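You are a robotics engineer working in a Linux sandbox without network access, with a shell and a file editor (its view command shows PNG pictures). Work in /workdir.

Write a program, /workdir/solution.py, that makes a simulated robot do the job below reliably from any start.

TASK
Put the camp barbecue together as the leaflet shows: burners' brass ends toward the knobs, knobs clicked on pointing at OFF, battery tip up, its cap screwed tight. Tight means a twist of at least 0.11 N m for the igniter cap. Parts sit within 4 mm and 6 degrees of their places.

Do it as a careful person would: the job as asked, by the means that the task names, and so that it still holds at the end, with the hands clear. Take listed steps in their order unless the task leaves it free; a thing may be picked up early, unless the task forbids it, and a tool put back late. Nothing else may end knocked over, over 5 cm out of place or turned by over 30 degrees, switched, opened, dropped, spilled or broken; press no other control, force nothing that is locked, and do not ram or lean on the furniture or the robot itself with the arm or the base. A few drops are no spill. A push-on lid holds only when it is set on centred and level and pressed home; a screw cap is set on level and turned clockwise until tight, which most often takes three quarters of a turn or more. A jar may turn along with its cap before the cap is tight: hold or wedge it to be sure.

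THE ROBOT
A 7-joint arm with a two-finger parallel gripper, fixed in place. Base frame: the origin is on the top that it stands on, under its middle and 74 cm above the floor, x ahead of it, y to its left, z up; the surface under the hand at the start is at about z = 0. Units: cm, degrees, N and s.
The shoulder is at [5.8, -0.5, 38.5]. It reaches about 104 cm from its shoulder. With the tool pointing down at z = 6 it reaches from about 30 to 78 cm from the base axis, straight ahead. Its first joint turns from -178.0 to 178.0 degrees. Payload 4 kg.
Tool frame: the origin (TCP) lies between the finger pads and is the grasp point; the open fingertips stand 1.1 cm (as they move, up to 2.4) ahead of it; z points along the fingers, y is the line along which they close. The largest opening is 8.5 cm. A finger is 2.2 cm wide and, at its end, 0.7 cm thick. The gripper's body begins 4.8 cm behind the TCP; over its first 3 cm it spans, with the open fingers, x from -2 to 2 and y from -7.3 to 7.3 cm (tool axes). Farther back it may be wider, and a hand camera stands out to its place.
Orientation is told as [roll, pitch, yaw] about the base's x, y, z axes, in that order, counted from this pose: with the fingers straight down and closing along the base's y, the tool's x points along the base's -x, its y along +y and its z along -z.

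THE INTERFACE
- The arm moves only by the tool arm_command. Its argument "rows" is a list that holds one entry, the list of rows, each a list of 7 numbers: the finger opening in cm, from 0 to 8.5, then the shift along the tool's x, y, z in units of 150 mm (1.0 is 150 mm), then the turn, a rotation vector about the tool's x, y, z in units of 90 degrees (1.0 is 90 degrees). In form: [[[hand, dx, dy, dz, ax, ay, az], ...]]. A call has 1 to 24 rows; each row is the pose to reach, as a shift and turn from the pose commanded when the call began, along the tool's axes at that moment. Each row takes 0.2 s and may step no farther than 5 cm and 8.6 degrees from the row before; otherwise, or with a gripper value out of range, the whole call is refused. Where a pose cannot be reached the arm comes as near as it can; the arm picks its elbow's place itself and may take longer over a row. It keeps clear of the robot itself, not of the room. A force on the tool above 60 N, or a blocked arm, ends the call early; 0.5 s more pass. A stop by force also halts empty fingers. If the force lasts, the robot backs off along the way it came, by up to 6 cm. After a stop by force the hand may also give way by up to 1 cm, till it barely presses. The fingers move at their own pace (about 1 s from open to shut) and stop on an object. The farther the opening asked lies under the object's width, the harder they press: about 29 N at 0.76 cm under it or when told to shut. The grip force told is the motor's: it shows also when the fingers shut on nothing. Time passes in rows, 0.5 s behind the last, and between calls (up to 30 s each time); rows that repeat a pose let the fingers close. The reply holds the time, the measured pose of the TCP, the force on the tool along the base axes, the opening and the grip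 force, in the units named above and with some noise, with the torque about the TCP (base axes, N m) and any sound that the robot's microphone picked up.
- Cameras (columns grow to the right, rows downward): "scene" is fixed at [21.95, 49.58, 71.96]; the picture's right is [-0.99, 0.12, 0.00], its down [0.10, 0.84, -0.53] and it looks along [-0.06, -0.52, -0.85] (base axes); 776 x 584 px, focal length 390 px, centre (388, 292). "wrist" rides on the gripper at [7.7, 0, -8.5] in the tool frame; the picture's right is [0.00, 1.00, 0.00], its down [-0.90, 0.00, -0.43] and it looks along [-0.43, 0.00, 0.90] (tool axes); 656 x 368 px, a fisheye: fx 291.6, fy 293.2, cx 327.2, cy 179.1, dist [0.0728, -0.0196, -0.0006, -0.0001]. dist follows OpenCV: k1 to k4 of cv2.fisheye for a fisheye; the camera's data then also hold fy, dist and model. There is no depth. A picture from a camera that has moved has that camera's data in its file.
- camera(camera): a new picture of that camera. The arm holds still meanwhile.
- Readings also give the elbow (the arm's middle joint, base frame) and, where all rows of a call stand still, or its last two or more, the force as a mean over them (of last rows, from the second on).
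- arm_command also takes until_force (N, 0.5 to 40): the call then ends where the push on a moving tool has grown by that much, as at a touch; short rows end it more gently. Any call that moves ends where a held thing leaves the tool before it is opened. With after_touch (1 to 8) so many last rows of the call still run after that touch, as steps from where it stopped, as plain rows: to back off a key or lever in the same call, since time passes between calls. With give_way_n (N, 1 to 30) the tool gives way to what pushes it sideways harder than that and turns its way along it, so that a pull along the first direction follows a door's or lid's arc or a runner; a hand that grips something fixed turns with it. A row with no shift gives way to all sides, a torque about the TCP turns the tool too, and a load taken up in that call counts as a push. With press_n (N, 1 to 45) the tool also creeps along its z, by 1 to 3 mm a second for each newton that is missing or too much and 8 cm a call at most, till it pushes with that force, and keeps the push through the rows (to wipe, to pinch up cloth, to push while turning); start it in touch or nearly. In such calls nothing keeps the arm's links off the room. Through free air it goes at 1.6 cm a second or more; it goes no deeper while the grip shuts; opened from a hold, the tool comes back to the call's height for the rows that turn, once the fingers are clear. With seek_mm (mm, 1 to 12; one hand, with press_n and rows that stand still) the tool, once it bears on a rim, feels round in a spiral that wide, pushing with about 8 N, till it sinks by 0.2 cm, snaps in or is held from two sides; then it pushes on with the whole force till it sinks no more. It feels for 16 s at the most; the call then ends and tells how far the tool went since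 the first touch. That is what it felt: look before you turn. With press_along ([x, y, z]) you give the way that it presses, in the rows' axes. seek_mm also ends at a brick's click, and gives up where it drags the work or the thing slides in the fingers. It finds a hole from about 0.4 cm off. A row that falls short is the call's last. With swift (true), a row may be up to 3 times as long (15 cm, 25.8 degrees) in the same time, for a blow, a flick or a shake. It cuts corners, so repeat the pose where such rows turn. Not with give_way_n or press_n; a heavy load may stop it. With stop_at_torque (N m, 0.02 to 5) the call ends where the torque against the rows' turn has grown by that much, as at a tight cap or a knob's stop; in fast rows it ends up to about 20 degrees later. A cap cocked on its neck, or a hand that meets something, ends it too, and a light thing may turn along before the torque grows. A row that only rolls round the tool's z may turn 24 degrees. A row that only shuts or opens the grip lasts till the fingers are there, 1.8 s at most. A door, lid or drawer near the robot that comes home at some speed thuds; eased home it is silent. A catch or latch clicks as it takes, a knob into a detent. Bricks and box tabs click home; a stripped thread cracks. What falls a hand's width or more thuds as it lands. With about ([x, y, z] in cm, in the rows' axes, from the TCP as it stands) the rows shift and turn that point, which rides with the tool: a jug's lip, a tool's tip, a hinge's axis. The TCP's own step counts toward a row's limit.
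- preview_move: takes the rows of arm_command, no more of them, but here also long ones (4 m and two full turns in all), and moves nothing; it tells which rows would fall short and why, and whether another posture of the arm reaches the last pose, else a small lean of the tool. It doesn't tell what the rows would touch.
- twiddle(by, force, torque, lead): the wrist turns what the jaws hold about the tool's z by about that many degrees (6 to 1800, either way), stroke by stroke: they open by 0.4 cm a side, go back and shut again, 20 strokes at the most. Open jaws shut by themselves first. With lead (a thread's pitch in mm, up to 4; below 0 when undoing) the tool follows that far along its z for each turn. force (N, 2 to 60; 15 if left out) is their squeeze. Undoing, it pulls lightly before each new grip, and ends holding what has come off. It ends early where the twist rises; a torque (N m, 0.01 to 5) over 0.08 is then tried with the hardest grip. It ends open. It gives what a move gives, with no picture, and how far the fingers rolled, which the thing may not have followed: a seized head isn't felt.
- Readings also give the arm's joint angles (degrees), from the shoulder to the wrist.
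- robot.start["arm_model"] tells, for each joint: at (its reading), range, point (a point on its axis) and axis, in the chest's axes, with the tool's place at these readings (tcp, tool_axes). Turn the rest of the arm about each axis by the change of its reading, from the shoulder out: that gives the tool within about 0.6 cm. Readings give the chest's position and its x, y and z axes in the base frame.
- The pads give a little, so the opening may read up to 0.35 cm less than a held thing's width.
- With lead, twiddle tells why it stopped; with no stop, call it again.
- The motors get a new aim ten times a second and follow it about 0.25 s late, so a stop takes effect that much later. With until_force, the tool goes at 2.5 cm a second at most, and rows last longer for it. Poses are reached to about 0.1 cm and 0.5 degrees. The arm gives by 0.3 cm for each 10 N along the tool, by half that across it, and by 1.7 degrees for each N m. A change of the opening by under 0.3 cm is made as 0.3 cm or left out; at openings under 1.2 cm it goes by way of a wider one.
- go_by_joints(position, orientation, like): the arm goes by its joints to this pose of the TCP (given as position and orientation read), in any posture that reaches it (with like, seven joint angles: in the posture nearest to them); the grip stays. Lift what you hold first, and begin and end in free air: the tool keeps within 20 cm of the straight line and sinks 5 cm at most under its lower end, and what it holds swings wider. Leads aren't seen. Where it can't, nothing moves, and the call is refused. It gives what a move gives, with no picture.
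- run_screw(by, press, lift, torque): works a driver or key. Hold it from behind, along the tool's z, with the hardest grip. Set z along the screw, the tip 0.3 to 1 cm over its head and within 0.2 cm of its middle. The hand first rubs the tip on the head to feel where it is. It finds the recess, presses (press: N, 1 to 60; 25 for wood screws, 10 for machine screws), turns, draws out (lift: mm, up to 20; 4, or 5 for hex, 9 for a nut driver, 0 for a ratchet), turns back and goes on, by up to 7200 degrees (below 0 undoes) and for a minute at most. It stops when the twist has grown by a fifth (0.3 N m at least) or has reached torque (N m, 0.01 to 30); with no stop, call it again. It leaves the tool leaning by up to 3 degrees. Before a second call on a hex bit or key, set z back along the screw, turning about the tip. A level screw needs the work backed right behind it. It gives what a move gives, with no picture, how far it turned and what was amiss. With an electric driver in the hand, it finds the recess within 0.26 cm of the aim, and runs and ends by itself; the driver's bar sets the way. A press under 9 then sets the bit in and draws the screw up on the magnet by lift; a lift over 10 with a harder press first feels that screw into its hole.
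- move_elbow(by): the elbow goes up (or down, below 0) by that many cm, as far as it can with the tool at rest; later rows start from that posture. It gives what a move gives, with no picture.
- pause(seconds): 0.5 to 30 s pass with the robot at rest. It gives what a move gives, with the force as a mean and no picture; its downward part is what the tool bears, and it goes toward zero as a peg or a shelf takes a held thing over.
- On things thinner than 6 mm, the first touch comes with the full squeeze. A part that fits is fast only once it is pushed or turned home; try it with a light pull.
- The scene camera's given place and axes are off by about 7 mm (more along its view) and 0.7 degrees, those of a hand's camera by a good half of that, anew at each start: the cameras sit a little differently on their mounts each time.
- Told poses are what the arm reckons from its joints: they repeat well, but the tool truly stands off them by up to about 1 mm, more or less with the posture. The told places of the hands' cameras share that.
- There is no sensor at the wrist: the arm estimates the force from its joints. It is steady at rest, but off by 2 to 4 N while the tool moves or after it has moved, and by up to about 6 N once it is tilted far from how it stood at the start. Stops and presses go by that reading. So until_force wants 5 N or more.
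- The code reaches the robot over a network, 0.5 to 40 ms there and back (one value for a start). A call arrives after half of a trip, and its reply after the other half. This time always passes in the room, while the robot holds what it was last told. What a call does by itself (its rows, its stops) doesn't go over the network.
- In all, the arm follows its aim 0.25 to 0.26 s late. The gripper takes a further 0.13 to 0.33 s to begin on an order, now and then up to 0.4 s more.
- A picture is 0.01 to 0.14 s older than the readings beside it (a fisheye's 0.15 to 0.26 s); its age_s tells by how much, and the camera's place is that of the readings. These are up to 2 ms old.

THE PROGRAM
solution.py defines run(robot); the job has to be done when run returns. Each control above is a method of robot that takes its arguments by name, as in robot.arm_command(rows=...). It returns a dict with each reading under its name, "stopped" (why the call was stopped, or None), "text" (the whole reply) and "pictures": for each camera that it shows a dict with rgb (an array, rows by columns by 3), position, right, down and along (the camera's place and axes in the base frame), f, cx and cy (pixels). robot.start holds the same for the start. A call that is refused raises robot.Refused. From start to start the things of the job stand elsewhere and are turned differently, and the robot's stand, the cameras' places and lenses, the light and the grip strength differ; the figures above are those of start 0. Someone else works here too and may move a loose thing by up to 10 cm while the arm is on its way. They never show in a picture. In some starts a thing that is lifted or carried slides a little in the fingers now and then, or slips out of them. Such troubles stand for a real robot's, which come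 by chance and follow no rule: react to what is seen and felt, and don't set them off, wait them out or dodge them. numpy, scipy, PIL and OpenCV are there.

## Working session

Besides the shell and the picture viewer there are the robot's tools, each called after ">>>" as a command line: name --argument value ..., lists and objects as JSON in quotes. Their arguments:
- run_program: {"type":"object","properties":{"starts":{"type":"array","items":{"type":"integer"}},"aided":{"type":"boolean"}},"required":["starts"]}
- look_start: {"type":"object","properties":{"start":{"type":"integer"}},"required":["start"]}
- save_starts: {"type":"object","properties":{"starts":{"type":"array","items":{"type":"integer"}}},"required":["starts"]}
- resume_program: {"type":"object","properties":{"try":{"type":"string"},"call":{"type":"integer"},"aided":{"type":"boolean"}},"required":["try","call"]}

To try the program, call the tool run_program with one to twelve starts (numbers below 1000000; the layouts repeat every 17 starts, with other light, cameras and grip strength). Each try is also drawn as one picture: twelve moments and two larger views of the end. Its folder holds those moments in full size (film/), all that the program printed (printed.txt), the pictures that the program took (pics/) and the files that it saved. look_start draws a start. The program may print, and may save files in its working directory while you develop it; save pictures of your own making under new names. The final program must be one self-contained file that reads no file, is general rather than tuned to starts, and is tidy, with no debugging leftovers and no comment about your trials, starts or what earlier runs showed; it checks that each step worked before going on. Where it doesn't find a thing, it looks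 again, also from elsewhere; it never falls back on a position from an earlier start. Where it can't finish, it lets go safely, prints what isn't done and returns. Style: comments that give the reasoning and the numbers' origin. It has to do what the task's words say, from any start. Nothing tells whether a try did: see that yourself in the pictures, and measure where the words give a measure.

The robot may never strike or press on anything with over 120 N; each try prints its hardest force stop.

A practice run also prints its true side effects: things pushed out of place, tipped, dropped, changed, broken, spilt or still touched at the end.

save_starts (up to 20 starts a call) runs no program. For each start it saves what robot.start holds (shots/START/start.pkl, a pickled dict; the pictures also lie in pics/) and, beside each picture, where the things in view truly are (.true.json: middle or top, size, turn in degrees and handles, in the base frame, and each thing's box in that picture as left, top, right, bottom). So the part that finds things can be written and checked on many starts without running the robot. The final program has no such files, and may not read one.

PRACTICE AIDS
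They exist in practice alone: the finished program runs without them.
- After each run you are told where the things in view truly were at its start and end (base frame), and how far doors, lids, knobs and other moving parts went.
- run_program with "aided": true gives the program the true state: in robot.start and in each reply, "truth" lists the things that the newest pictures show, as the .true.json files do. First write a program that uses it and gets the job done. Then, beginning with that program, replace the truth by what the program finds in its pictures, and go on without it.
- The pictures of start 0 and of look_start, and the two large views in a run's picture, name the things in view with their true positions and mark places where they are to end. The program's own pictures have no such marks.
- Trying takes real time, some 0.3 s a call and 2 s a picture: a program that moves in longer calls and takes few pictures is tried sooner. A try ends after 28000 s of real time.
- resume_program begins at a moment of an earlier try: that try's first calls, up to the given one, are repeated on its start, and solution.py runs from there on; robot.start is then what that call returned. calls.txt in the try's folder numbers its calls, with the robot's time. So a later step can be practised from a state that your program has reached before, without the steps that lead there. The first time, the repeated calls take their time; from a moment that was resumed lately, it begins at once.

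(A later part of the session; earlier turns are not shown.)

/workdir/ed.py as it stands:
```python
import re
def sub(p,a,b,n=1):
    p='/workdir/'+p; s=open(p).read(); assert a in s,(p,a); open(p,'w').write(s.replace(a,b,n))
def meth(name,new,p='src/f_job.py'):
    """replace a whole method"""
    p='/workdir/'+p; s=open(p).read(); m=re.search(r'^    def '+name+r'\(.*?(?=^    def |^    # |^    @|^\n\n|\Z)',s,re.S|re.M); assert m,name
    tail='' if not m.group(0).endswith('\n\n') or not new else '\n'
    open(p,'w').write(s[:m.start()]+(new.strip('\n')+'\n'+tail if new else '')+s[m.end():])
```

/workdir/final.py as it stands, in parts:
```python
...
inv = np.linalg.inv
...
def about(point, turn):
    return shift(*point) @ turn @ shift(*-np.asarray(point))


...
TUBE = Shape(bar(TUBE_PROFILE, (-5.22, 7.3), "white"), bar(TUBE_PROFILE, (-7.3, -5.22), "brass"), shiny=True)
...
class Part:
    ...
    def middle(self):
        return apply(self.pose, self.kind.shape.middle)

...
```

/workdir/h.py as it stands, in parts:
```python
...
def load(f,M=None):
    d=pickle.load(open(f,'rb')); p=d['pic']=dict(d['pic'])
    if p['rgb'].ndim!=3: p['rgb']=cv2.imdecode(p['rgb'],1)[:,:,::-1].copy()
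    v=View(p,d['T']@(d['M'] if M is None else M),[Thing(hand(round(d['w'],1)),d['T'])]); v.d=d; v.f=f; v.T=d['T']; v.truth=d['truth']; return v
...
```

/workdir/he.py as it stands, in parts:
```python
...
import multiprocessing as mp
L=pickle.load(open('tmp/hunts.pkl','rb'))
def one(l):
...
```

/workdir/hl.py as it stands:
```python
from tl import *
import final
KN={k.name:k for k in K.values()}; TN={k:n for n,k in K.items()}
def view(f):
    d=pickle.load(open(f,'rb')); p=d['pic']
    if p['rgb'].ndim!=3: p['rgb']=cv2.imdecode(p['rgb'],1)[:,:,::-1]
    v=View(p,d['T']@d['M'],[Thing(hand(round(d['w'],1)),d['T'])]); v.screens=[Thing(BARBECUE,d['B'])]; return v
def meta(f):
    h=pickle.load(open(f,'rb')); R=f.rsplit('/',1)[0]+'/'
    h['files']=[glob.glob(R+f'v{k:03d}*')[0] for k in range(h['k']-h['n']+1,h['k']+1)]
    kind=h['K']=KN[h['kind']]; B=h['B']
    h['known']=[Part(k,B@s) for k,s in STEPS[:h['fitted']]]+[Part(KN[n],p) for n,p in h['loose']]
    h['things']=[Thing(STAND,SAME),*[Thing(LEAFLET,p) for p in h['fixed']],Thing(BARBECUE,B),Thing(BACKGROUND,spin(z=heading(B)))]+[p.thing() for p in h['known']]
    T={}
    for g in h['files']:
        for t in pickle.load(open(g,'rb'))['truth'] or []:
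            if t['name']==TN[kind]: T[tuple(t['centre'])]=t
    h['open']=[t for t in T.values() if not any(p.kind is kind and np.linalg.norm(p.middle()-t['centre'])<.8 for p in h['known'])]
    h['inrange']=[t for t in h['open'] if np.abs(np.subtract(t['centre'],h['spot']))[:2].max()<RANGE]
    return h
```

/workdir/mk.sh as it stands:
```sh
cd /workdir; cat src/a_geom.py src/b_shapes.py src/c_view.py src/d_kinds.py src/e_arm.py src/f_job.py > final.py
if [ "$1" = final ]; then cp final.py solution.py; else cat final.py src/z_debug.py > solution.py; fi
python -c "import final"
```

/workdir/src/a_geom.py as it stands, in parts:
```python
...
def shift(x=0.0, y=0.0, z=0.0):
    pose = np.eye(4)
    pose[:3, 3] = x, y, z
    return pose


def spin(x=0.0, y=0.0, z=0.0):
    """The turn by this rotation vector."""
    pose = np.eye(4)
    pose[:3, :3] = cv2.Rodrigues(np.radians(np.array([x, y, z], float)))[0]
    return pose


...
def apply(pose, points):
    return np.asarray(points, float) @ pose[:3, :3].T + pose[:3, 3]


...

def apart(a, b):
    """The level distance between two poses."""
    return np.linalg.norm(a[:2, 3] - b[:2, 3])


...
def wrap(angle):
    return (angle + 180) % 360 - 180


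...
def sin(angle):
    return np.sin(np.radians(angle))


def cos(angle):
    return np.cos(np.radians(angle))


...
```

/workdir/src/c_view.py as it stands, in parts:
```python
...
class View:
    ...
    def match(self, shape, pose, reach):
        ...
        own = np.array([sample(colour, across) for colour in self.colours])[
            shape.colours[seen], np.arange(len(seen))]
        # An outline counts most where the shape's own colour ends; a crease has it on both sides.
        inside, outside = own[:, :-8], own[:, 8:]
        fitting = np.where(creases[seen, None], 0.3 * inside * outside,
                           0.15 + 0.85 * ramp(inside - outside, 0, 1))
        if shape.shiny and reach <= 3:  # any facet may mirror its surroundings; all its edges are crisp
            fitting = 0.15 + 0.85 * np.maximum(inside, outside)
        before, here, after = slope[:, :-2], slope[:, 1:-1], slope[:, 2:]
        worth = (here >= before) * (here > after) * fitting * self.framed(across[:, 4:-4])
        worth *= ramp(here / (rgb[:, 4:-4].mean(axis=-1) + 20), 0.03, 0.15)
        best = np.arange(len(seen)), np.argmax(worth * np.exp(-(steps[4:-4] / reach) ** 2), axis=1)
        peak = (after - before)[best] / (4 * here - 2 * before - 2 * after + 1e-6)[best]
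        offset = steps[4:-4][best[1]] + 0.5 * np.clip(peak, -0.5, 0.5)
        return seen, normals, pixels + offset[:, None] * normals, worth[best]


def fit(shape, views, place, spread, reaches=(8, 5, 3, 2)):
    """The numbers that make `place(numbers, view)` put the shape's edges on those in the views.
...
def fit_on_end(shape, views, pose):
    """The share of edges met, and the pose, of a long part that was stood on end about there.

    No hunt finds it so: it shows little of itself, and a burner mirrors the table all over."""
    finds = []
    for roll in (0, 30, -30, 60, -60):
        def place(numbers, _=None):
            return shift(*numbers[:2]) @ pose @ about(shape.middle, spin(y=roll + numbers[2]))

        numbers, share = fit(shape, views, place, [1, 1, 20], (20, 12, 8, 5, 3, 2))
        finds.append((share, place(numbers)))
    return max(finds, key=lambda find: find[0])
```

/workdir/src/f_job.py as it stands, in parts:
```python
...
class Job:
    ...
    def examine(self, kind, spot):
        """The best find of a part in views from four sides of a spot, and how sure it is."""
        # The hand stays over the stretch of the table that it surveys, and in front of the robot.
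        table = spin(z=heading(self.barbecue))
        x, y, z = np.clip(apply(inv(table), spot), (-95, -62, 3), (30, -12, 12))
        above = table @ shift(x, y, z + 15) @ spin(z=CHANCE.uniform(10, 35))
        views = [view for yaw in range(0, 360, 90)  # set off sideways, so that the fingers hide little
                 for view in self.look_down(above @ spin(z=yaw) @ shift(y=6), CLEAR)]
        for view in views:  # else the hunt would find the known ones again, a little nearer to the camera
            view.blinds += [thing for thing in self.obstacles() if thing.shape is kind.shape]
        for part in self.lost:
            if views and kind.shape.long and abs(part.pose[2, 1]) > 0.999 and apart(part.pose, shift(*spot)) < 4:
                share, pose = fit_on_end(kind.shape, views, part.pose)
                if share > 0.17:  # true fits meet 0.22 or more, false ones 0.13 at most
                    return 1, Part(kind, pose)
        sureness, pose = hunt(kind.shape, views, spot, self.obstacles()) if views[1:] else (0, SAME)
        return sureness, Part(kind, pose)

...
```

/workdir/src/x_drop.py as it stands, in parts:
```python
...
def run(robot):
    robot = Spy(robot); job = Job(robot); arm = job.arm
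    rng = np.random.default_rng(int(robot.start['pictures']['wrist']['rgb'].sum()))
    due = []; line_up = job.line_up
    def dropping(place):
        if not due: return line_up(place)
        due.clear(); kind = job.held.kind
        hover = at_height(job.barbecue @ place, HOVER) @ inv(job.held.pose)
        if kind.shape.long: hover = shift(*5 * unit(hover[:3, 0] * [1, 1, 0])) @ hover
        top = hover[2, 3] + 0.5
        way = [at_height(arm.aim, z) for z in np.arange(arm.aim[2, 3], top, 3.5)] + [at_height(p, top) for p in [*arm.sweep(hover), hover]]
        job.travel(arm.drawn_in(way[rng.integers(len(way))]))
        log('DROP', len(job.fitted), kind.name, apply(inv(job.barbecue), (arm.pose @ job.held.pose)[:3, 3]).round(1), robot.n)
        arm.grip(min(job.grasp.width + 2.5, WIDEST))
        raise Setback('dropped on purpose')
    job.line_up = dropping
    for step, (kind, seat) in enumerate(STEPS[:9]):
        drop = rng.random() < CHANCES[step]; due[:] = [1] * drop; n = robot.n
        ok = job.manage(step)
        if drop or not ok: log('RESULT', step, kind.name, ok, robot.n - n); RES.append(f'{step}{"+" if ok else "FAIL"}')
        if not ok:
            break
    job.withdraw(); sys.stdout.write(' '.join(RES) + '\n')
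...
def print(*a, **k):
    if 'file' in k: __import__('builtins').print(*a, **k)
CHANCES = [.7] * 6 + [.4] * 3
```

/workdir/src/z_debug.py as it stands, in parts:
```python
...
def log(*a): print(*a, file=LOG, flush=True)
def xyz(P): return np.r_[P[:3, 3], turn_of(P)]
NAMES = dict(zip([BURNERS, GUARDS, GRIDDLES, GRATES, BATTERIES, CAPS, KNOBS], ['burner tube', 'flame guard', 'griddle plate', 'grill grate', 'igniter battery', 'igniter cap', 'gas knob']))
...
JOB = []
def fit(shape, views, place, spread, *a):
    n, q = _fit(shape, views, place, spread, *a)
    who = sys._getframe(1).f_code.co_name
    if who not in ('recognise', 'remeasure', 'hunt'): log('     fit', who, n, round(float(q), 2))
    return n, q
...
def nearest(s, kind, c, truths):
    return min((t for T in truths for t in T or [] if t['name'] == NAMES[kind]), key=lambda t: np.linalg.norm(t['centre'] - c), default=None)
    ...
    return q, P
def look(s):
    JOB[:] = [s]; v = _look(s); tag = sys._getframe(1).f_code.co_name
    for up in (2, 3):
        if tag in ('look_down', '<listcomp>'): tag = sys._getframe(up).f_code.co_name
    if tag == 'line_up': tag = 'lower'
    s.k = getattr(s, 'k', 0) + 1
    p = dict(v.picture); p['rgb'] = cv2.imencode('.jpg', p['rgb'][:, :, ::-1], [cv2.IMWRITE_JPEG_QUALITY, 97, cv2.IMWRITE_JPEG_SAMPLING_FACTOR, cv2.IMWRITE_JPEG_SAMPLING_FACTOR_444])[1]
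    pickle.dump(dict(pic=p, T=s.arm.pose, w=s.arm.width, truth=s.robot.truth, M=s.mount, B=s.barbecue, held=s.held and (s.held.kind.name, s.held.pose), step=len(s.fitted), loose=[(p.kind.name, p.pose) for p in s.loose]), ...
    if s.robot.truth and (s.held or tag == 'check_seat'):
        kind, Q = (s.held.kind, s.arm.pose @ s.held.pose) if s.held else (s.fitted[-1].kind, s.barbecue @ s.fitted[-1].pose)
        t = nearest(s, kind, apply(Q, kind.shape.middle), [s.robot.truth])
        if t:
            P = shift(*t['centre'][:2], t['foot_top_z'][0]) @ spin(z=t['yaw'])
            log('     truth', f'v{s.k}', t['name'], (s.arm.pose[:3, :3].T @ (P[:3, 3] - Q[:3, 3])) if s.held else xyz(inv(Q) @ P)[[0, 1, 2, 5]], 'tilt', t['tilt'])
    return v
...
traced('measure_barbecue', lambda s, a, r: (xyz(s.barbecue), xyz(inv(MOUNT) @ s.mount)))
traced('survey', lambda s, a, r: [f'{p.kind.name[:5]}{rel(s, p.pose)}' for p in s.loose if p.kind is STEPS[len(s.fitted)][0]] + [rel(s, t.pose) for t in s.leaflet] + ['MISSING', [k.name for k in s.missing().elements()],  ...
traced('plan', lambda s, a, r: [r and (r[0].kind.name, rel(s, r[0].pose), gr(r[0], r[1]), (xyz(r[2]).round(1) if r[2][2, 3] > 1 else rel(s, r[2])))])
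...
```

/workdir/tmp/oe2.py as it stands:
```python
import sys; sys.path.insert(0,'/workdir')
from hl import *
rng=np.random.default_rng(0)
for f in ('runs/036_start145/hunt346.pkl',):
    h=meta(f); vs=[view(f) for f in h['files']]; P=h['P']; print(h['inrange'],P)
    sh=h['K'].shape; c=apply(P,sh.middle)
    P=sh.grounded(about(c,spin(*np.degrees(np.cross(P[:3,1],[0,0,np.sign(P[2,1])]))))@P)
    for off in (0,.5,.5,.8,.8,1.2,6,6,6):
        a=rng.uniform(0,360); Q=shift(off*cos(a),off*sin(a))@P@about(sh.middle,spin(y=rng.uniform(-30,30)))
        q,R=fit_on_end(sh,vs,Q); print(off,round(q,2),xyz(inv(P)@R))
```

View /workdir/tmp/v.png

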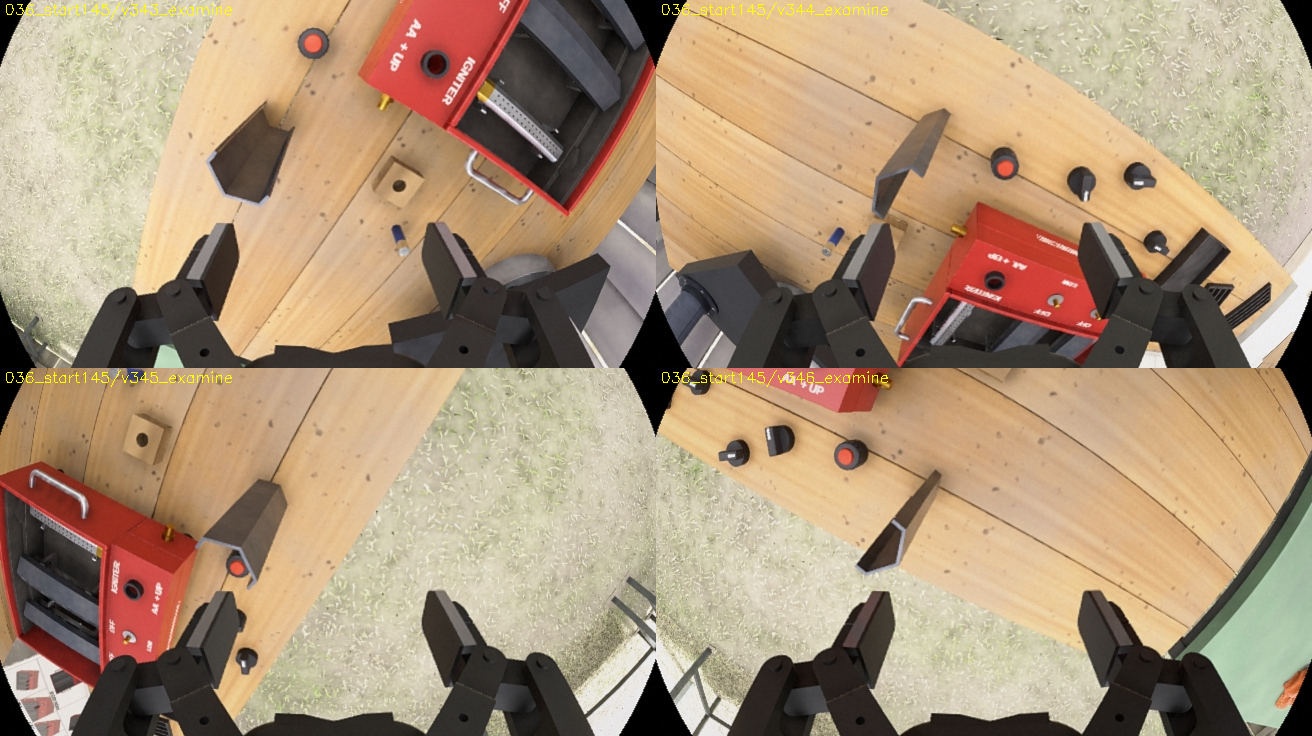

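```bash
cd /workdir; export OMP_NUM_THREADS=1 OPENBLAS_NUM_THREADS=1; python - <<'E'
from ed import *
sub('src/c_view.py','''        before, here, after =''','''        if shape.long and on_end(pose):  # then metal mirrors the table all over
            fitting = 1
        before, here, after =''')
sub('src/a_geom.py','def apart(a, b):','''def on_end(pose):
    return abs(pose[2, 1]) > 0.999


def apart(a, b):''')
sub('src/f_job.py','abs(part.pose[2, 1]) > 0.999','on_end(part.pose)')
E
sh mk.sh; python tmp/oe2.py; cat > tmp/oe.py <<'E'
import sys; sys.path.insert(0,'/workdir')
from hl import *
L=pickle.load(open('tmp/hunts.pkl','rb')); rng=np.random.default_rng(0)
for l in L:
    if not(l[1]=='burner' and l[3]): continue
    h=meta(l[0]); t=h['inrange'][0]
    if np.linalg.norm(np.subtract(t['centre'],h['spot'])[:2])>3: continue
    vs=[view(f) for f in h['files']]; out=[]
    for off in (.3,.5,.8,1.1,5,5,5):
        a=rng.uniform(0,360)
        P=shift(*np.add(t['centre'],[off*cos(a),off*sin(a),0]))@spin(z=t['yaw']+rng.uniform(-60,60))@spin(x=90 if '090' in l[0] else -90)@shift(*-TUBE.middle)
        q,P=fit_on_end(TUBE,vs,P)
        out.append(f"{q:.2f} {np.linalg.norm(apply(P,TUBE.middle)-t['centre']):.2f} {wrap(np.degrees(np.arctan2(P[1,0],P[0,0]))-t['yaw']):.0f}")
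    print(l[0][5:],' | '.join(out))
E
python tmp/oe.py
```

```text
[{'name': 'flame guard', 'centre': [40.6, 28.5, 8.1], 'size': [4.4, 16.2, 2.1], 'yaw': -150.0, 'tilt': 90, 'foot_top_z': [0.0, 16.2]}] [[-0.86 -0.   -0.5  41.16]
 [-0.5  -0.    0.86 27.56]
 [-0.    1.    0.    8.13]
 [ 0.    0.    0.    1.  ]]Traceback (most recent call last):
  File "/workdir/tmp/oe2.py", line 10, in <module>
    q,R=fit_on_end(sh,vs,Q); print(off,round(q,2),xyz(inv(P)@R))
        ~~~~~~~~~~^^^^^^^^^
  File "/workdir/final.py", line 674, in fit_on_end
    numbers, share = fit(shape, views, place, [1, 1, 20], (20, 12, 8, 5, 3, 2))
                     ~~~^^^^^^^^^^^^^^^^^^^^^^^^^^^^^^^^^^^^^^^^^^^^^^^^^^^^^^^
  File "/workdir/final.py", line 424, in fit
    matches = [view.match(shape, place(numbers, view), reach) for view in views]
               ~~~~~~~~~~^^^^^^^^^^^^^^^^^^^^^^^^^^^^^^^^^^^^
  File "/workdir/final.py", line 410, in match
    worth *= ramp(here / (rgb[:, 4:-4].mean(axis=-1) + 20), 0.03, 0.15)
numpy._core._exceptions._UFuncOutputCastingError: Cannot cast ufunc 'multiply' output from dtype('float64') to dtype('int64') with casting rule 'same_kind'
Traceback (most recent call last):
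  File "/workdir/tmp/oe.py", line 12, in <module>
    q,P=fit_on_end(TUBE,vs,P)
        ~~~~~~~~~~^^^^^^^^^^^
  File "/workdir/final.py", line 674, in fit_on_end
    numbers, share = fit(shape, views, place, [1, 1, 20], (20, 12, 8, 5, 3, 2))
                     ~~~^^^^^^^^^^^^^^^^^^^^^^^^^^^^^^^^^^^^^^^^^^^^^^^^^^^^^^^
  File "/workdir/final.py", line 424, in fit
    matches = [view.match(shape, place(numbers, view), reach) for view in views]
               ~~~~~~~~~~^^^^^^^^^^^^^^^^^^^^^^^^^^^^^^^^^^^^
  File "/workdir/final.py", line 410, in match
    worth *= ramp(here / (rgb[:, 4:-4].mean(axis=-1) + 20), 0.03, 0.15)
numpy._core._exceptions._UFuncOutputCastingError: Cannot cast ufunc 'multiply' output from dtype('float64') to dtype('int64') with casting rule 'same_kind'
```

```bash
cd /workdir; export OMP_NUM_THREADS=1 OPENBLAS_NUM_THREADS=1; sed -i 's/            fitting = 1$/            fitting = 1.0/' src/c_view.py; sh mk.sh; python tmp/oe2.py; python tmp/oe.py
```

```text
[{'name': 'flame guard', 'centre': [40.6, 28.5, 8.1], 'size': [4.4, 16.2, 2.1], 'yaw': -150.0, 'tilt': 90, 'foot_top_z': [0.0, 16.2]}] [[-0.86 -0.   -0.5  41.16]
 [-0.5  -0.    0.86 27.56]
 [-0.    1.    0.    8.13]
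 [ 0.    0.    0.    1.  ]]
0 0.83 [ 0.01 -0.    0.01 -0.   -0.2  -0.  ]
0.5 0.83 [ 0.01 -0.    0.01 -0.   -0.21 -0.  ]
0.5 0.84 [ 0.01 -0.    0.01 -0.   -0.2  -0.  ]
0.8 0.84 [ 0.01 -0.    0.01 -0.   -0.22  0.  ]
0.8 0.83 [ 0.01 -0.    0.01 -0.   -0.2   0.  ]
1.2 0.84 [ 0.01 -0.    0.01 -0.   -0.18  0.  ]
6 0.19 [ -0.24   0.    -5.8    0.   -66.93   0.  ]
6 0.15 [  4.42   0.    -4.67  -0.   -64.99   0.  ]
6 0.22 [ -0.53   0.    -5.53  -0.   -76.65   0.  ]
036_start146/hunt058.pkl 0.56 0.09 1 | 0.56 0.09 1 | 0.56 0.09 1 | 0.56 0.09 1 | 0.14 5.71 11 | 0.09 6.51 -71 | 0.07 5.76 -119
036_start146/hunt090.pkl 0.67 0.06 -0 | 0.67 0.06 -0 | 0.67 0.06 0 | 0.67 0.06 0 | 0.18 5.05 56 | 0.16 5.23 -65 | 0.15 5.20 104
036_start146/hunt158.pkl 0.65 0.09 0 | 0.65 0.09 0 | 0.65 0.09 0 | 0.65 0.09 0 | 0.15 5.47 106 | 0.15 5.82 36 | 0.16 5.32 -64
036_start146/hunt201.pkl 0.61 0.10 0 | 0.61 0.10 1 | 0.61 0.10 0 | 0.61 0.10 0 | 0.16 4.25 2 | 0.16 5.29 -120 | 0.14 5.41 -84
036_start146/hunt257.pkl 0.60 0.08 0 | 0.60 0.08 -0 | 0.60 0.08 0 | 0.60 0.08 0 | 0.12 4.47 25 | 0.08 4.12 68 | 0.17 4.90 -28
036_start147/hunt144.pkl 0.57 0.03 -0 | 0.56 0.03 -0 | 0.57 0.03 -0 | 0.30 1.19 -8 | 0.15 2.90 -30 | 0.12 4.55 -42 | 0.11 4.54 32
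036_start147/hunt183.pkl 0.61 0.03 -2 | 0.61 0.03 -2 | 0.61 0.03 -2 | 0.61 0.03 -2 | 0.08 5.37 55 | 0.16 2.63 -30 | 0.07 5.88 114
036_start147/hunt222.pkl 0.58 0.03 -1 | 0.57 0.02 -1 | 0.57 0.02 -1 | 0.58 0.03 -1 | 0.14 5.38 -9 | 0.09 5.04 11 | 0.14 3.94 -124
036_start147/hunt265.pkl 0.59 0.03 -3 | 0.59 0.03 -3 | 0.58 0.03 -3 | 0.58 0.02 -3 | 0.12 5.33 -60 | 0.14 2.87 16 | 0.08 4.76 44
036_start147/hunt307.pkl 0.61 0.01 -2 | 0.60 0.01 -2 | 0.60 0.01 -2 | 0.60 0.01 -2 | 0.10 4.44 27 | 0.14 5.13 -39 | 0.15 2.83 -13
```

```bash
cd /workdir; export OMP_NUM_THREADS=1 OPENBLAS_NUM_THREADS=1; sed -i 's/for off in (.3,.5,.8,1.1,5,5,5)/for off in (.3,.8,1.1,1.1,1.5,1.5,5)/' tmp/oe.py; python tmp/oe.py; sed -i 's/\[1, 1, 20\], (20, 12, 8, 5, 3, 2))/[1, 1, 20], (32, 24, 16, 12, 8, 5, 3, 2))/' src/c_view.py; sh mk.sh; python tmp/oe.py; python tmp/oe2.py
```

```text
036_start146/hunt058.pkl 0.56 0.09 1 | 0.56 0.09 1 | 0.31 0.03 57 | 0.56 0.09 1 | 0.26 1.33 73 | 0.23 1.64 -95 | 0.07 5.76 -119
036_start146/hunt090.pkl 0.67 0.06 -0 | 0.67 0.06 -0 | 0.67 0.06 0 | 0.67 0.06 0 | 0.27 0.93 72 | 0.27 1.26 17 | 0.15 5.20 104
036_start146/hunt158.pkl 0.65 0.09 0 | 0.65 0.09 0 | 0.65 0.09 0 | 0.65 0.09 0 | 0.64 0.09 0 | 0.46 0.05 36 | 0.16 5.32 -64
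036_start146/hunt201.pkl 0.61 0.10 0 | 0.61 0.10 0 | 0.61 0.10 0 | 0.61 0.10 0 | 0.31 1.92 -77 | 0.33 1.34 11 | 0.14 5.41 -84
036_start146/hunt257.pkl 0.60 0.08 0 | 0.60 0.08 -0 | 0.60 0.08 0 | 0.60 0.08 0 | 0.25 1.69 18 | 0.21 1.51 32 | 0.17 4.90 -28
036_start147/hunt144.pkl 0.57 0.03 -0 | 0.56 0.03 -0 | 0.29 1.18 -9 | 0.30 1.19 -8 | 0.57 0.03 -0 | 0.24 1.51 4 | 0.11 4.54 32
036_start147/hunt183.pkl 0.61 0.03 -2 | 0.61 0.03 -2 | 0.61 0.03 -2 | 0.61 0.03 -2 | 0.38 0.04 28 | 0.61 0.03 -2 | 0.07 5.88 114
036_start147/hunt222.pkl 0.58 0.03 -1 | 0.58 0.01 -5 | 0.45 0.03 48 | 0.58 0.03 -1 | 0.31 1.26 70 | 0.57 0.03 -1 | 0.14 3.94 -124
036_start147/hunt265.pkl 0.59 0.03 -3 | 0.59 0.03 -3 | 0.58 0.03 -3 | 0.58 0.02 -3 | 0.26 1.74 26 | 0.47 0.02 10 | 0.08 4.76 44
036_start147/hunt307.pkl 0.61 0.01 -2 | 0.60 0.01 -2 | 0.35 1.21 75 | 0.60 0.01 -2 | 0.27 1.76 25 | 0.22 1.17 61 | 0.15 2.83 -13
036_start146/hunt058.pkl 0.56 0.09 1 | 0.56 0.09 1 | 0.57 0.09 -179 | 0.56 0.09 1 | 0.35 0.42 102 | 0.56 0.09 1 | 0.12 7.84 -97
036_start146/hunt090.pkl 0.67 0.06 -0 | 0.67 0.06 -0 | 0.67 0.06 0 | 0.67 0.06 0 | 0.29 0.10 77 | 0.27 0.93 -108 | 0.21 6.68 -5
036_start146/hunt158.pkl 0.65 0.09 0 | 0.65 0.09 0 | 0.65 0.09 0 | 0.65 0.09 0 | 0.65 0.09 0 | 0.42 0.07 34 | 0.17 5.44 -63
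036_start146/hunt201.pkl 0.61 0.10 0 | 0.61 0.10 1 | 0.61 0.10 0 | 0.61 0.10 0 | 0.30 1.63 14 | 0.33 1.83 -123 | 0.18 5.06 -35
036_start146/hunt257.pkl 0.60 0.08 0 | 0.60 0.08 -0 | 0.60 0.08 0 | 0.60 0.08 0 | 0.35 0.43 49 | 0.59 0.08 180 | 0.16 5.17 -7
036_start147/hunt144.pkl 0.57 0.03 -0 | 0.57 0.03 -0 | 0.31 1.69 -83 | 0.32 1.31 73 | 0.57 0.03 -1 | 0.24 1.51 4 | 0.15 3.19 113
036_start147/hunt183.pkl 0.61 0.03 -2 | 0.61 0.03 -2 | 0.62 0.03 -2 | 0.61 0.03 -2 | 0.61 0.03 -2 | 0.60 0.03 -2 | 0.16 2.60 27
036_start147/hunt222.pkl 0.57 0.02 -1 | 0.57 0.02 -1 | 0.57 0.02 -1 | 0.58 0.02 -2 | 0.31 1.26 70 | 0.58 0.03 -1 | 0.20 2.62 -8
036_start147/hunt265.pkl 0.58 0.03 -2 | 0.59 0.03 -3 | 0.58 0.03 -3 | 0.59 0.03 -3 | 0.27 1.75 25 | 0.58 0.03 -3 | 0.12 4.05 37
036_start147/hunt307.pkl 0.60 0.01 -2 | 0.60 0.01 -2 | 0.35 1.21 75 | 0.61 0.01 -2 | 0.27 1.53 40 | 0.60 0.01 -2 | 0.15 2.59 23
[{'name': 'flame guard', 'centre': [40.6, 28.5, 8.1], 'size': [4.4, 16.2, 2.1], 'yaw': -150.0, 'tilt': 90, 'foot_top_z': [0.0, 16.2]}] [[-0.86 -0.   -0.5  41.16]
 [-0.5  -0.    0.86 27.56]
 [-0.    1.    0.    8.13]
 [ 0.    0.    0.    1.  ]]
0 0.83 [ 0.01 -0.    0.01 -0.   -0.2  -0.  ]
0.5 0.84 [ 0.01 -0.    0.01  0.   -0.19 -0.  ]
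0.5 0.84 [ 0.01 -0.    0.01 -0.   -0.22  0.  ]
0.8 0.83 [ 0.01 -0.    0.01 -0.   -0.25 -0.  ]
0.8 0.83 [ 0.01 -0.    0.01 -0.   -0.23  0.  ]
1.2 0.84 [ 0.01 -0.    0.01 -0.   -0.22  0.  ]
6 0.26 [  0.37   0.    -6.61  -0.   -46.95  -0.  ]
6 0.21 [   4.22    0.     -1.02   -0.   -152.84    0.  ]
6 0.2 [ -0.55   0.    -5.64  -0.   -82.17   0.  ]
```

```bash
cd /workdir; export OMP_NUM_THREADS=1 OPENBLAS_NUM_THREADS=1; python - <<'E'
from ed import *
sub('src/c_view.py','''    for roll in (0, 30, -30, 60, -60):
        def place(numbers, _=None):
            return shift(*numbers[:2]) @ pose @ about(shape.middle, spin(y=roll + numbers[2]))

        numbers, share = fit(shape, views, place, [1, 1, 20], (32, 24, 16, 12, 8, 5, 3, 2))
''','''    for x, y, roll in itertools.product((0, 0.8, -0.8), (0, 0.8, -0.8), (0, 40, -40)):
        def place(numbers, _=None):
            return shift(*numbers[:2] + (x, y)) @ pose @ about(shape.middle, spin(y=roll + numbers[2]))

        numbers, share = fit(shape, views, place, [1, 1, 20], (16, 12, 8, 5, 3, 2))
''')
sub('src/f_job.py','if share > 0.17:  # true fits meet 0.22 or more, false ones 0.13 at most','if share > 0.42:  # true fits meet 0.55 or more, false ones 0.3 at most')
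E
sh mk.sh; time python tmp/oe.py; python tmp/oe2.py
```

```text
036_start146/hunt058.pkl 0.56 0.09 1 | 0.56 0.09 1 | 0.56 0.09 1 | 0.56 0.09 1 | 0.56 0.09 1 | 0.56 0.09 1 | 0.11 3.45 -58
036_start146/hunt090.pkl 0.68 0.06 -0 | 0.67 0.06 -0 | 0.69 0.06 -1 | 0.67 0.06 -0 | 0.67 0.06 0 | 0.67 0.06 0 | 0.19 6.65 25
036_start146/hunt158.pkl 0.65 0.09 0 | 0.65 0.09 0 | 0.65 0.09 0 | 0.65 0.09 0 | 0.65 0.09 0 | 0.65 0.09 0 | 0.17 5.18 -25
036_start146/hunt201.pkl 0.62 0.10 0 | 0.61 0.10 0 | 0.61 0.10 0 | 0.61 0.10 0 | 0.61 0.10 0 | 0.61 0.10 0 | 0.18 5.06 -28
036_start146/hunt257.pkl 0.60 0.08 -0 | 0.60 0.08 -0 | 0.60 0.08 0 | 0.60 0.08 -0 | 0.60 0.08 -0 | 0.60 0.08 0 | 0.17 4.93 -29
036_start147/hunt144.pkl 0.57 0.03 -0 | 0.57 0.03 -0 | 0.57 0.03 -0 | 0.56 0.03 -0 | 0.57 0.03 -0 | 0.57 0.03 -1 | 0.15 3.89 -14
036_start147/hunt183.pkl 0.61 0.03 -2 | 0.61 0.03 -2 | 0.61 0.03 -2 | 0.61 0.03 -2 | 0.61 0.03 -2 | 0.61 0.03 -1 | 0.16 2.64 79
036_start147/hunt222.pkl 0.58 0.03 -1 | 0.58 0.03 -1 | 0.57 0.03 -1 | 0.57 0.03 -1 | 0.58 0.03 -1 | 0.58 0.02 -1 | 0.14 3.92 -122
036_start147/hunt265.pkl 0.59 0.03 -2 | 0.59 0.03 -2 | 0.58 0.03 -2 | 0.59 0.03 -2 | 0.59 0.03 -2 | 0.58 0.03 -3 | 0.13 3.84 -42
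036_start147/hunt307.pkl 0.61 0.01 -2 | 0.61 0.01 -1 | 0.60 0.01 -2 | 0.60 0.01 -2 | 0.60 0.01 -2 | 0.61 0.01 -2 | 0.16 2.81 -68
[{'name': 'flame guard', 'centre': [40.6, 28.5, 8.1], 'size': [4.4, 16.2, 2.1], 'yaw': -150.0, 'tilt': 90, 'foot_top_z': [0.0, 16.2]}] [[-0.86 -0.   -0.5  41.16]
 [-0.5  -0.    0.86 27.56]
 [-0.    1.    0.    8.13]
 [ 0.    0.    0.    1.  ]]
0 0.84 [ 0.01 -0.    0.01 -0.   -0.19 -0.  ]
0.5 0.84 [ 0.01 -0.    0.01  0.   -0.2  -0.  ]
0.5 0.84 [ 0.01 -0.    0.01 -0.   -0.2  -0.  ]
0.8 0.84 [ 0.01 -0.    0.01 -0.   -0.23 -0.  ]
0.8 0.84 [ 0.01 -0.    0.01 -0.   -0.19 -0.  ]
1.2 0.84 [ 0.01 -0.    0.01 -0.   -0.2  -0.  ]
6 0.25 [  0.44   0.    -6.91  -0.   -39.25  -0.  ]
6 0.18 [ 2.64  0.   -3.21  0.   59.89 -0.  ]
6 0.21 [-2.91  0.   -6.13  0.   54.18 -0.  ]
real	3m7.700s
user	3m6.244s
sys	0m0.263s
```

```bash
cd /workdir; export OMP_NUM_THREADS=1 OPENBLAS_NUM_THREADS=1; python - <<'E'
from ed import *
sub('src/z_debug.py',"('recognise', 'remeasure', 'hunt')","('recognise', 'remeasure', 'hunt', 'fit_on_end')")
sub('src/z_debug.py',"def look(s):","""_foe = fit_on_end
def fit_on_end(shape, views, pose):
    s = JOB[0]; q, P = _foe(shape, views, pose); c = apply(P, shape.middle); t = nearest(s, next(k for k in NAMES if k.shape is shape), c, s.robot.truths)
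    log(f'  ONEND #{s.robot.n} v{s.k} share {q:.2f}', xyz(inv(pose) @ P).round(1), t and f"| true off {np.linalg.norm(c - t['centre']):.1f} tilt {t['tilt']} yaw {wrap(np.degrees(np.arctan2(P[1, 0], P[0, 0])) - t['yaw']):.0f}")
    return q, P
def look(s):""")
sub('src/z_debug.py',"for c in s.lost + s.leads if","for c in [p.middle() for p in s.lost] + s.leads if")
sub('src/x_drop.py',"STEPS[:9]","STEPS[:3]")
sub('src/x_drop.py',"CHANCES = [.7] * 6","CHANCES = [1] * 6")
E
grep -n "lose\|lost\|examine\|hunt" sim.py | head; sh mk.sh; cat final.py src/z_debug.py src/x_drop.py > solution.py
```

```text
109:        s.arm.rest(1); s.loose=[]; s.lost=[]; seats=[Part(p.kind,s.barbecue@p.pose) for p in s.fitted]
```

>>> run_program --starts '[145,146,147,148]' --aided true

```text
start 145: the program ran to its end; ended at 814 s after 475 calls; force stops 0; side effects: none; picture: runs/037_start145/film.png
truly, at the start (base frame, cm): camp barbecue middle [44.7, -0.7, 5.5], turned 137.0 degrees; burner tube middle [41.4, 25.1, 0.8], turned 136.0 degrees; burner tube middle [36.4, 26.5, 0.8], turned 137.0 degrees; burner tube middle [36.0, 33.8, 0.8], turned 141.0 degrees; flame guard middle [26.4, 34.4, 1.1], turned 141.0 degrees; flame guard middle [18.3, 38.7, 1.1], turned 126.0 degrees; flame guard middle [4.1, 43.2, 1.1], turned -69.0 degrees; griddle plate middle [72.5, -6.7, 1.1], turned 135.0 degrees; grill grate middle [79.4, -22.3, 0.6], turned -29.0 degrees; grill grate middle [95.3, -30.9, 0.6], turned -67.0 degrees; igniter battery middle [22.6, 17.7, 2.5], turned 105.0 degrees; gas knob middle [66.4, 3.5, 1.4], turned 46.0 degrees; gas knob middle [63.4, 15.4, 1.4], turned 70.0 degrees; gas knob middle [55.9, 16.8, 1.4], turned 167.0 degrees;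 igniter cap middle [47.3, 21.9, 1.5], turned 46.0 degrees; leaflet middle [64.2, -39.2, 13.3], turned 140.0 degrees
truly, at the end (base frame, cm): camp barbecue middle [44.7, -0.7, 5.5], turned 137.0 degrees; burner tube middle [42.3, -3.4, 5.2], turned 137.0 degrees; burner tube middle [35.7, 2.8, 5.2], turned 137.0 degrees; burner tube middle [48.8, -9.4, 5.2], turned 137.0 degrees; flame guard middle [26.4, 34.4, 1.1], turned 141.0 degrees; flame guard middle [18.3, 38.7, 1.1], turned 126.0 degrees; flame guard middle [4.1, 43.2, 1.1], turned -69.0 degrees; griddle plate middle [72.5, -6.7, 1.1], turned 135.0 degrees; grill grate middle [79.4, -22.3, 0.6], turned -29.0 degrees; grill grate middle [95.3, -30.9, 0.6], turned -67.0 degrees; igniter battery middle [22.6, 17.7, 2.5], turned 105.0 degrees; gas knob middle [66.4, 3.5, 1.4], turned 46.0 degrees; gas knob middle [63.4, 15.4, 1.4], turned 70.0 degrees; gas knob middle [55.9, 16.8, 1.4], turned 167.0 degrees; igniter cap middle [47.3, 21.9, 1.5], turned 46.0 degrees; battery block middle [30.0, 16.6, 1.1], turned 135.0 degrees
0+ 1+ 2+

start 146: the program ran to its end; ended at 1090 s after 591 calls; force stops 0; side effects: none; picture: runs/037_start146/film.png
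truly, at the start (base frame, cm): camp barbecue middle [37.6, -8.8, 5.5], turned 133.0 degrees; burner tube middle [36.4, 20.9, 0.8], turned 138.0 degrees; burner tube middle [32.3, 24.6, 0.8], turned 134.0 degrees; burner tube middle [26.3, 26.1, 0.8], turned 130.0 degrees; flame guard middle [21.4, 30.0, 1.1], turned 134.0 degrees; flame guard middle [13.6, 33.5, 1.1], turned 127.0 degrees; flame guard middle [1.9, 39.6, 1.1], turned 104.0 degrees; griddle plate middle [65.0, -15.4, 1.1], turned 136.0 degrees; grill grate middle [71.3, -27.7, 0.6], turned 151.0 degrees; grill grate middle [85.9, -40.0, 0.6], turned -159.0 degrees; igniter battery middle [28.0, 12.5, 2.5], turned 34.0 degrees; gas knob middle [56.2, 0.9, 1.4], turned -39.0 degrees; gas knob middle [44.4, 9.7, 1.4], turned 133.0 degrees; gas knob middle [39.3, 15.0, 1.4], turned 139.0 degrees; igniter cap middle [45.9, 19.8, 1.5], turned 136.0 degrees; leaflet middle [56.5, -49.6, 13.3], turned 140.0 degrees
truly, at the end (base frame, cm): camp barbecue middle [37.6, -8.8, 5.5], turned 133.0 degrees; burner tube middle [41.2, -17.7, 5.2], turned 133.0 degrees; burner tube middle [28.9, -4.8, 5.2], turned 134.0 degrees; burner tube middle [35.0, -11.3, 5.2], turned 133.0 degrees; flame guard middle [21.4, 30.0, 1.1], turned 134.0 degrees; flame guard middle [13.6, 33.5, 1.1], turned 127.0 degrees; flame guard middle [1.9, 39.6, 1.1], turned 104.0 degrees; griddle plate middle [65.0, -15.4, 1.1], turned 136.0 degrees; grill grate middle [71.3, -27.7, 0.6], turned 151.0 degrees; grill grate middle [85.9, -40.0, 0.6], turned -159.0 degrees; igniter battery middle [28.0, 12.5, 2.5], turned 34.0 degrees; gas knob middle [56.2, 0.9, 1.4], turned -39.0 degrees; gas knob middle [44.4, 9.7, 1.4], turned 133.0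 degrees; gas knob middle [39.3, 15.0, 1.4], turned 139.0 degrees; igniter cap middle [45.9, 19.8, 1.5], turned 136.0 degrees; battery block middle [23.0, 9.6, 1.1], turned 135.0 degrees
0+ 1+ 2+

start 147: the program ran to its end; ended at 1117 s after 523 calls; force stops 0; side effects: none; picture: runs/037_start147/film.png
truly, at the start (base frame, cm): camp barbecue middle [46.6, 0.3, 5.5], turned 135.0 degrees; burner tube middle [41.4, 24.4, 0.8], turned 137.0 degrees; burner tube middle [38.3, 29.2, 0.8], turned 139.0 degrees; burner tube middle [32.8, 31.6, 0.8], turned 131.0 degrees; flame guard middle [27.5, 35.4, 1.1], turned 128.0 degrees; flame guard middle [24.0, 41.8, 1.1], turned 135.0 degrees; flame guard middle [18.8, 55.9, 1.1], turned 23.0 degrees; griddle plate middle [73.2, -5.9, 1.1], turned 134.0 degrees; grill grate middle [78.7, -16.7, 0.6], turned 132.0 degrees; grill grate middle [90.6, -32.5, 0.6], turned 78.0 degrees; igniter battery middle [26.3, 9.4, 2.5], turned -104.0 degrees; gas knob middle [69.5, 8.2, 1.4], turned 13.0 degrees; gas knob middle [61.2, 10.4, 1.4], turned 153.0 degrees; gas knob middle [58.5, 16.9, 1.4], turned 159.0 degrees; igniter cap middle [48.5, 21.8, 1.5], turned 45.0 degrees; battery block middle [30.1, 16.6, 1.1], turned 135.0 degrees
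truly, at the end (base frame, cm): camp barbecue middle [46.6, 0.3, 5.5], turned 135.0 degrees; burner tube middle [44.0, -2.2, 5.2], turned 134.0 degrees; burner tube middle [50.4, -8.6, 5.2], turned 134.0 degrees; burner tube middle [26.4, -28.7, 0.8], turned -60.0 degrees; flame guard middle [27.5, 35.4, 1.1], turned 128.0 degrees; flame guard middle [24.0, 41.8, 1.1], turned 135.0 degrees; flame guard middle [18.8, 55.9, 1.1], turned 23.0 degrees; griddle plate middle [73.2, -5.9, 1.1], turned 134.0 degrees; grill grate middle [78.7, -16.7, 0.6], turned 132.0 degrees; grill grate middle [90.6, -32.5, 0.6], turned 78.0 degrees; igniter battery middle [26.3, 9.4, 2.5], turned -104.0 degrees; gas knob middle [69.5, 8.2, 1.4], turned 13.0 degrees; gas knob middle [61.2, 10.4, 1.4], turned 153.0 degrees; gas knob middle [58.5, 16.9, 1.4], turned 159.0 degrees; igniter cap middle [48.2, 21.4, 1.5], turned 43.0 degrees; battery block middle [30.1, 16.6, 1.1], turned 135.0 degrees
0+ 1+ 2FAIL

start 148: the program ran to its end; ended at 2784 s after 1402 calls; force stops 0; side effects: cb burner1 on the floor; picture: runs/037_start148/film.png
truly, at the start (base frame, cm): camp barbecue middle [41.1, -4.9, 5.5], turned 137.0 degrees; burner tube middle [32.6, 17.2, 0.8], turned 134.0 degrees; burner tube middle [31.8, 22.9, 0.8], turned 138.0 degrees; burner tube middle [28.2, 27.7, 0.8], turned 122.0 degrees; flame guard middle [22.6, 32.0, 1.1], turned 137.0 degrees; flame guard middle [13.0, 35.7, 1.1], turned 138.0 degrees; flame guard middle [4.7, 44.7, 1.1], turned -49.0 degrees; griddle plate middle [67.1, -13.2, 1.1], turned 134.0 degrees; grill grate middle [73.8, -22.1, 0.6], turned 135.0 degrees; grill grate middle [80.1, -39.6, 0.6], turned 101.0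 degrees; igniter battery middle [18.4, -6.1, 2.5], turned -68.0 degrees; gas knob middle [63.8, -2.6, 1.4], turned 114.0 degrees; gas knob middle [57.9, 2.7, 1.4], turned 149.0 degrees; gas knob middle [49.4, 12.6, 1.4], turned 46.0 degrees; igniter cap middle [55.1, 10.2, 1.5], turned 114.0 degrees; battery block middle [23.0, 9.5, 1.1], turned 135.0 degrees
truly, at the end (base frame, cm): camp barbecue middle [41.1, -4.9, 5.5], turned 137.0 degrees; burner tube middle [38.6, -7.5, 5.2], turned 137.0 degrees; burner tube middle [44.9, 52.5, -73.2], turned -174.0 degrees; burner tube middle [45.2, -13.8, 5.2], turned 137.0 degrees; flame guard middle [22.6, 32.0, 1.1], turned 137.0 degrees; flame guard middle [13.0, 35.7, 1.1], turned 138.0 degrees; flame guard middle [4.7, 44.7, 1.1], turned -49.0 degrees; griddle plate middle [67.1, -13.2, 1.1], turned 134.0 degrees; grill grate middle [73.8, -22.1, 0.6], turned 135.0 degrees; grill grate middle [80.1, -39.6, 0.6], turned 101.0 degrees; igniter battery middle [18.4, -6.1, 2.5], turned -68.0 degrees; gas knob middle [63.8, -2.6, 1.4], turned 114.0 degrees; gas knob middle [57.9, 2.7, 1.4], turned 149.0 degrees; gas knob middle [49.4, 12.6, 1.4], turned 46.0 degrees; igniter cap middle [55.1, 10.2, 1.5], turned 114.0 degrees; battery block middle [23.0, 9.5, 1.1], turned 135.0 degrees
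0+ 1+ 2FAIL
```

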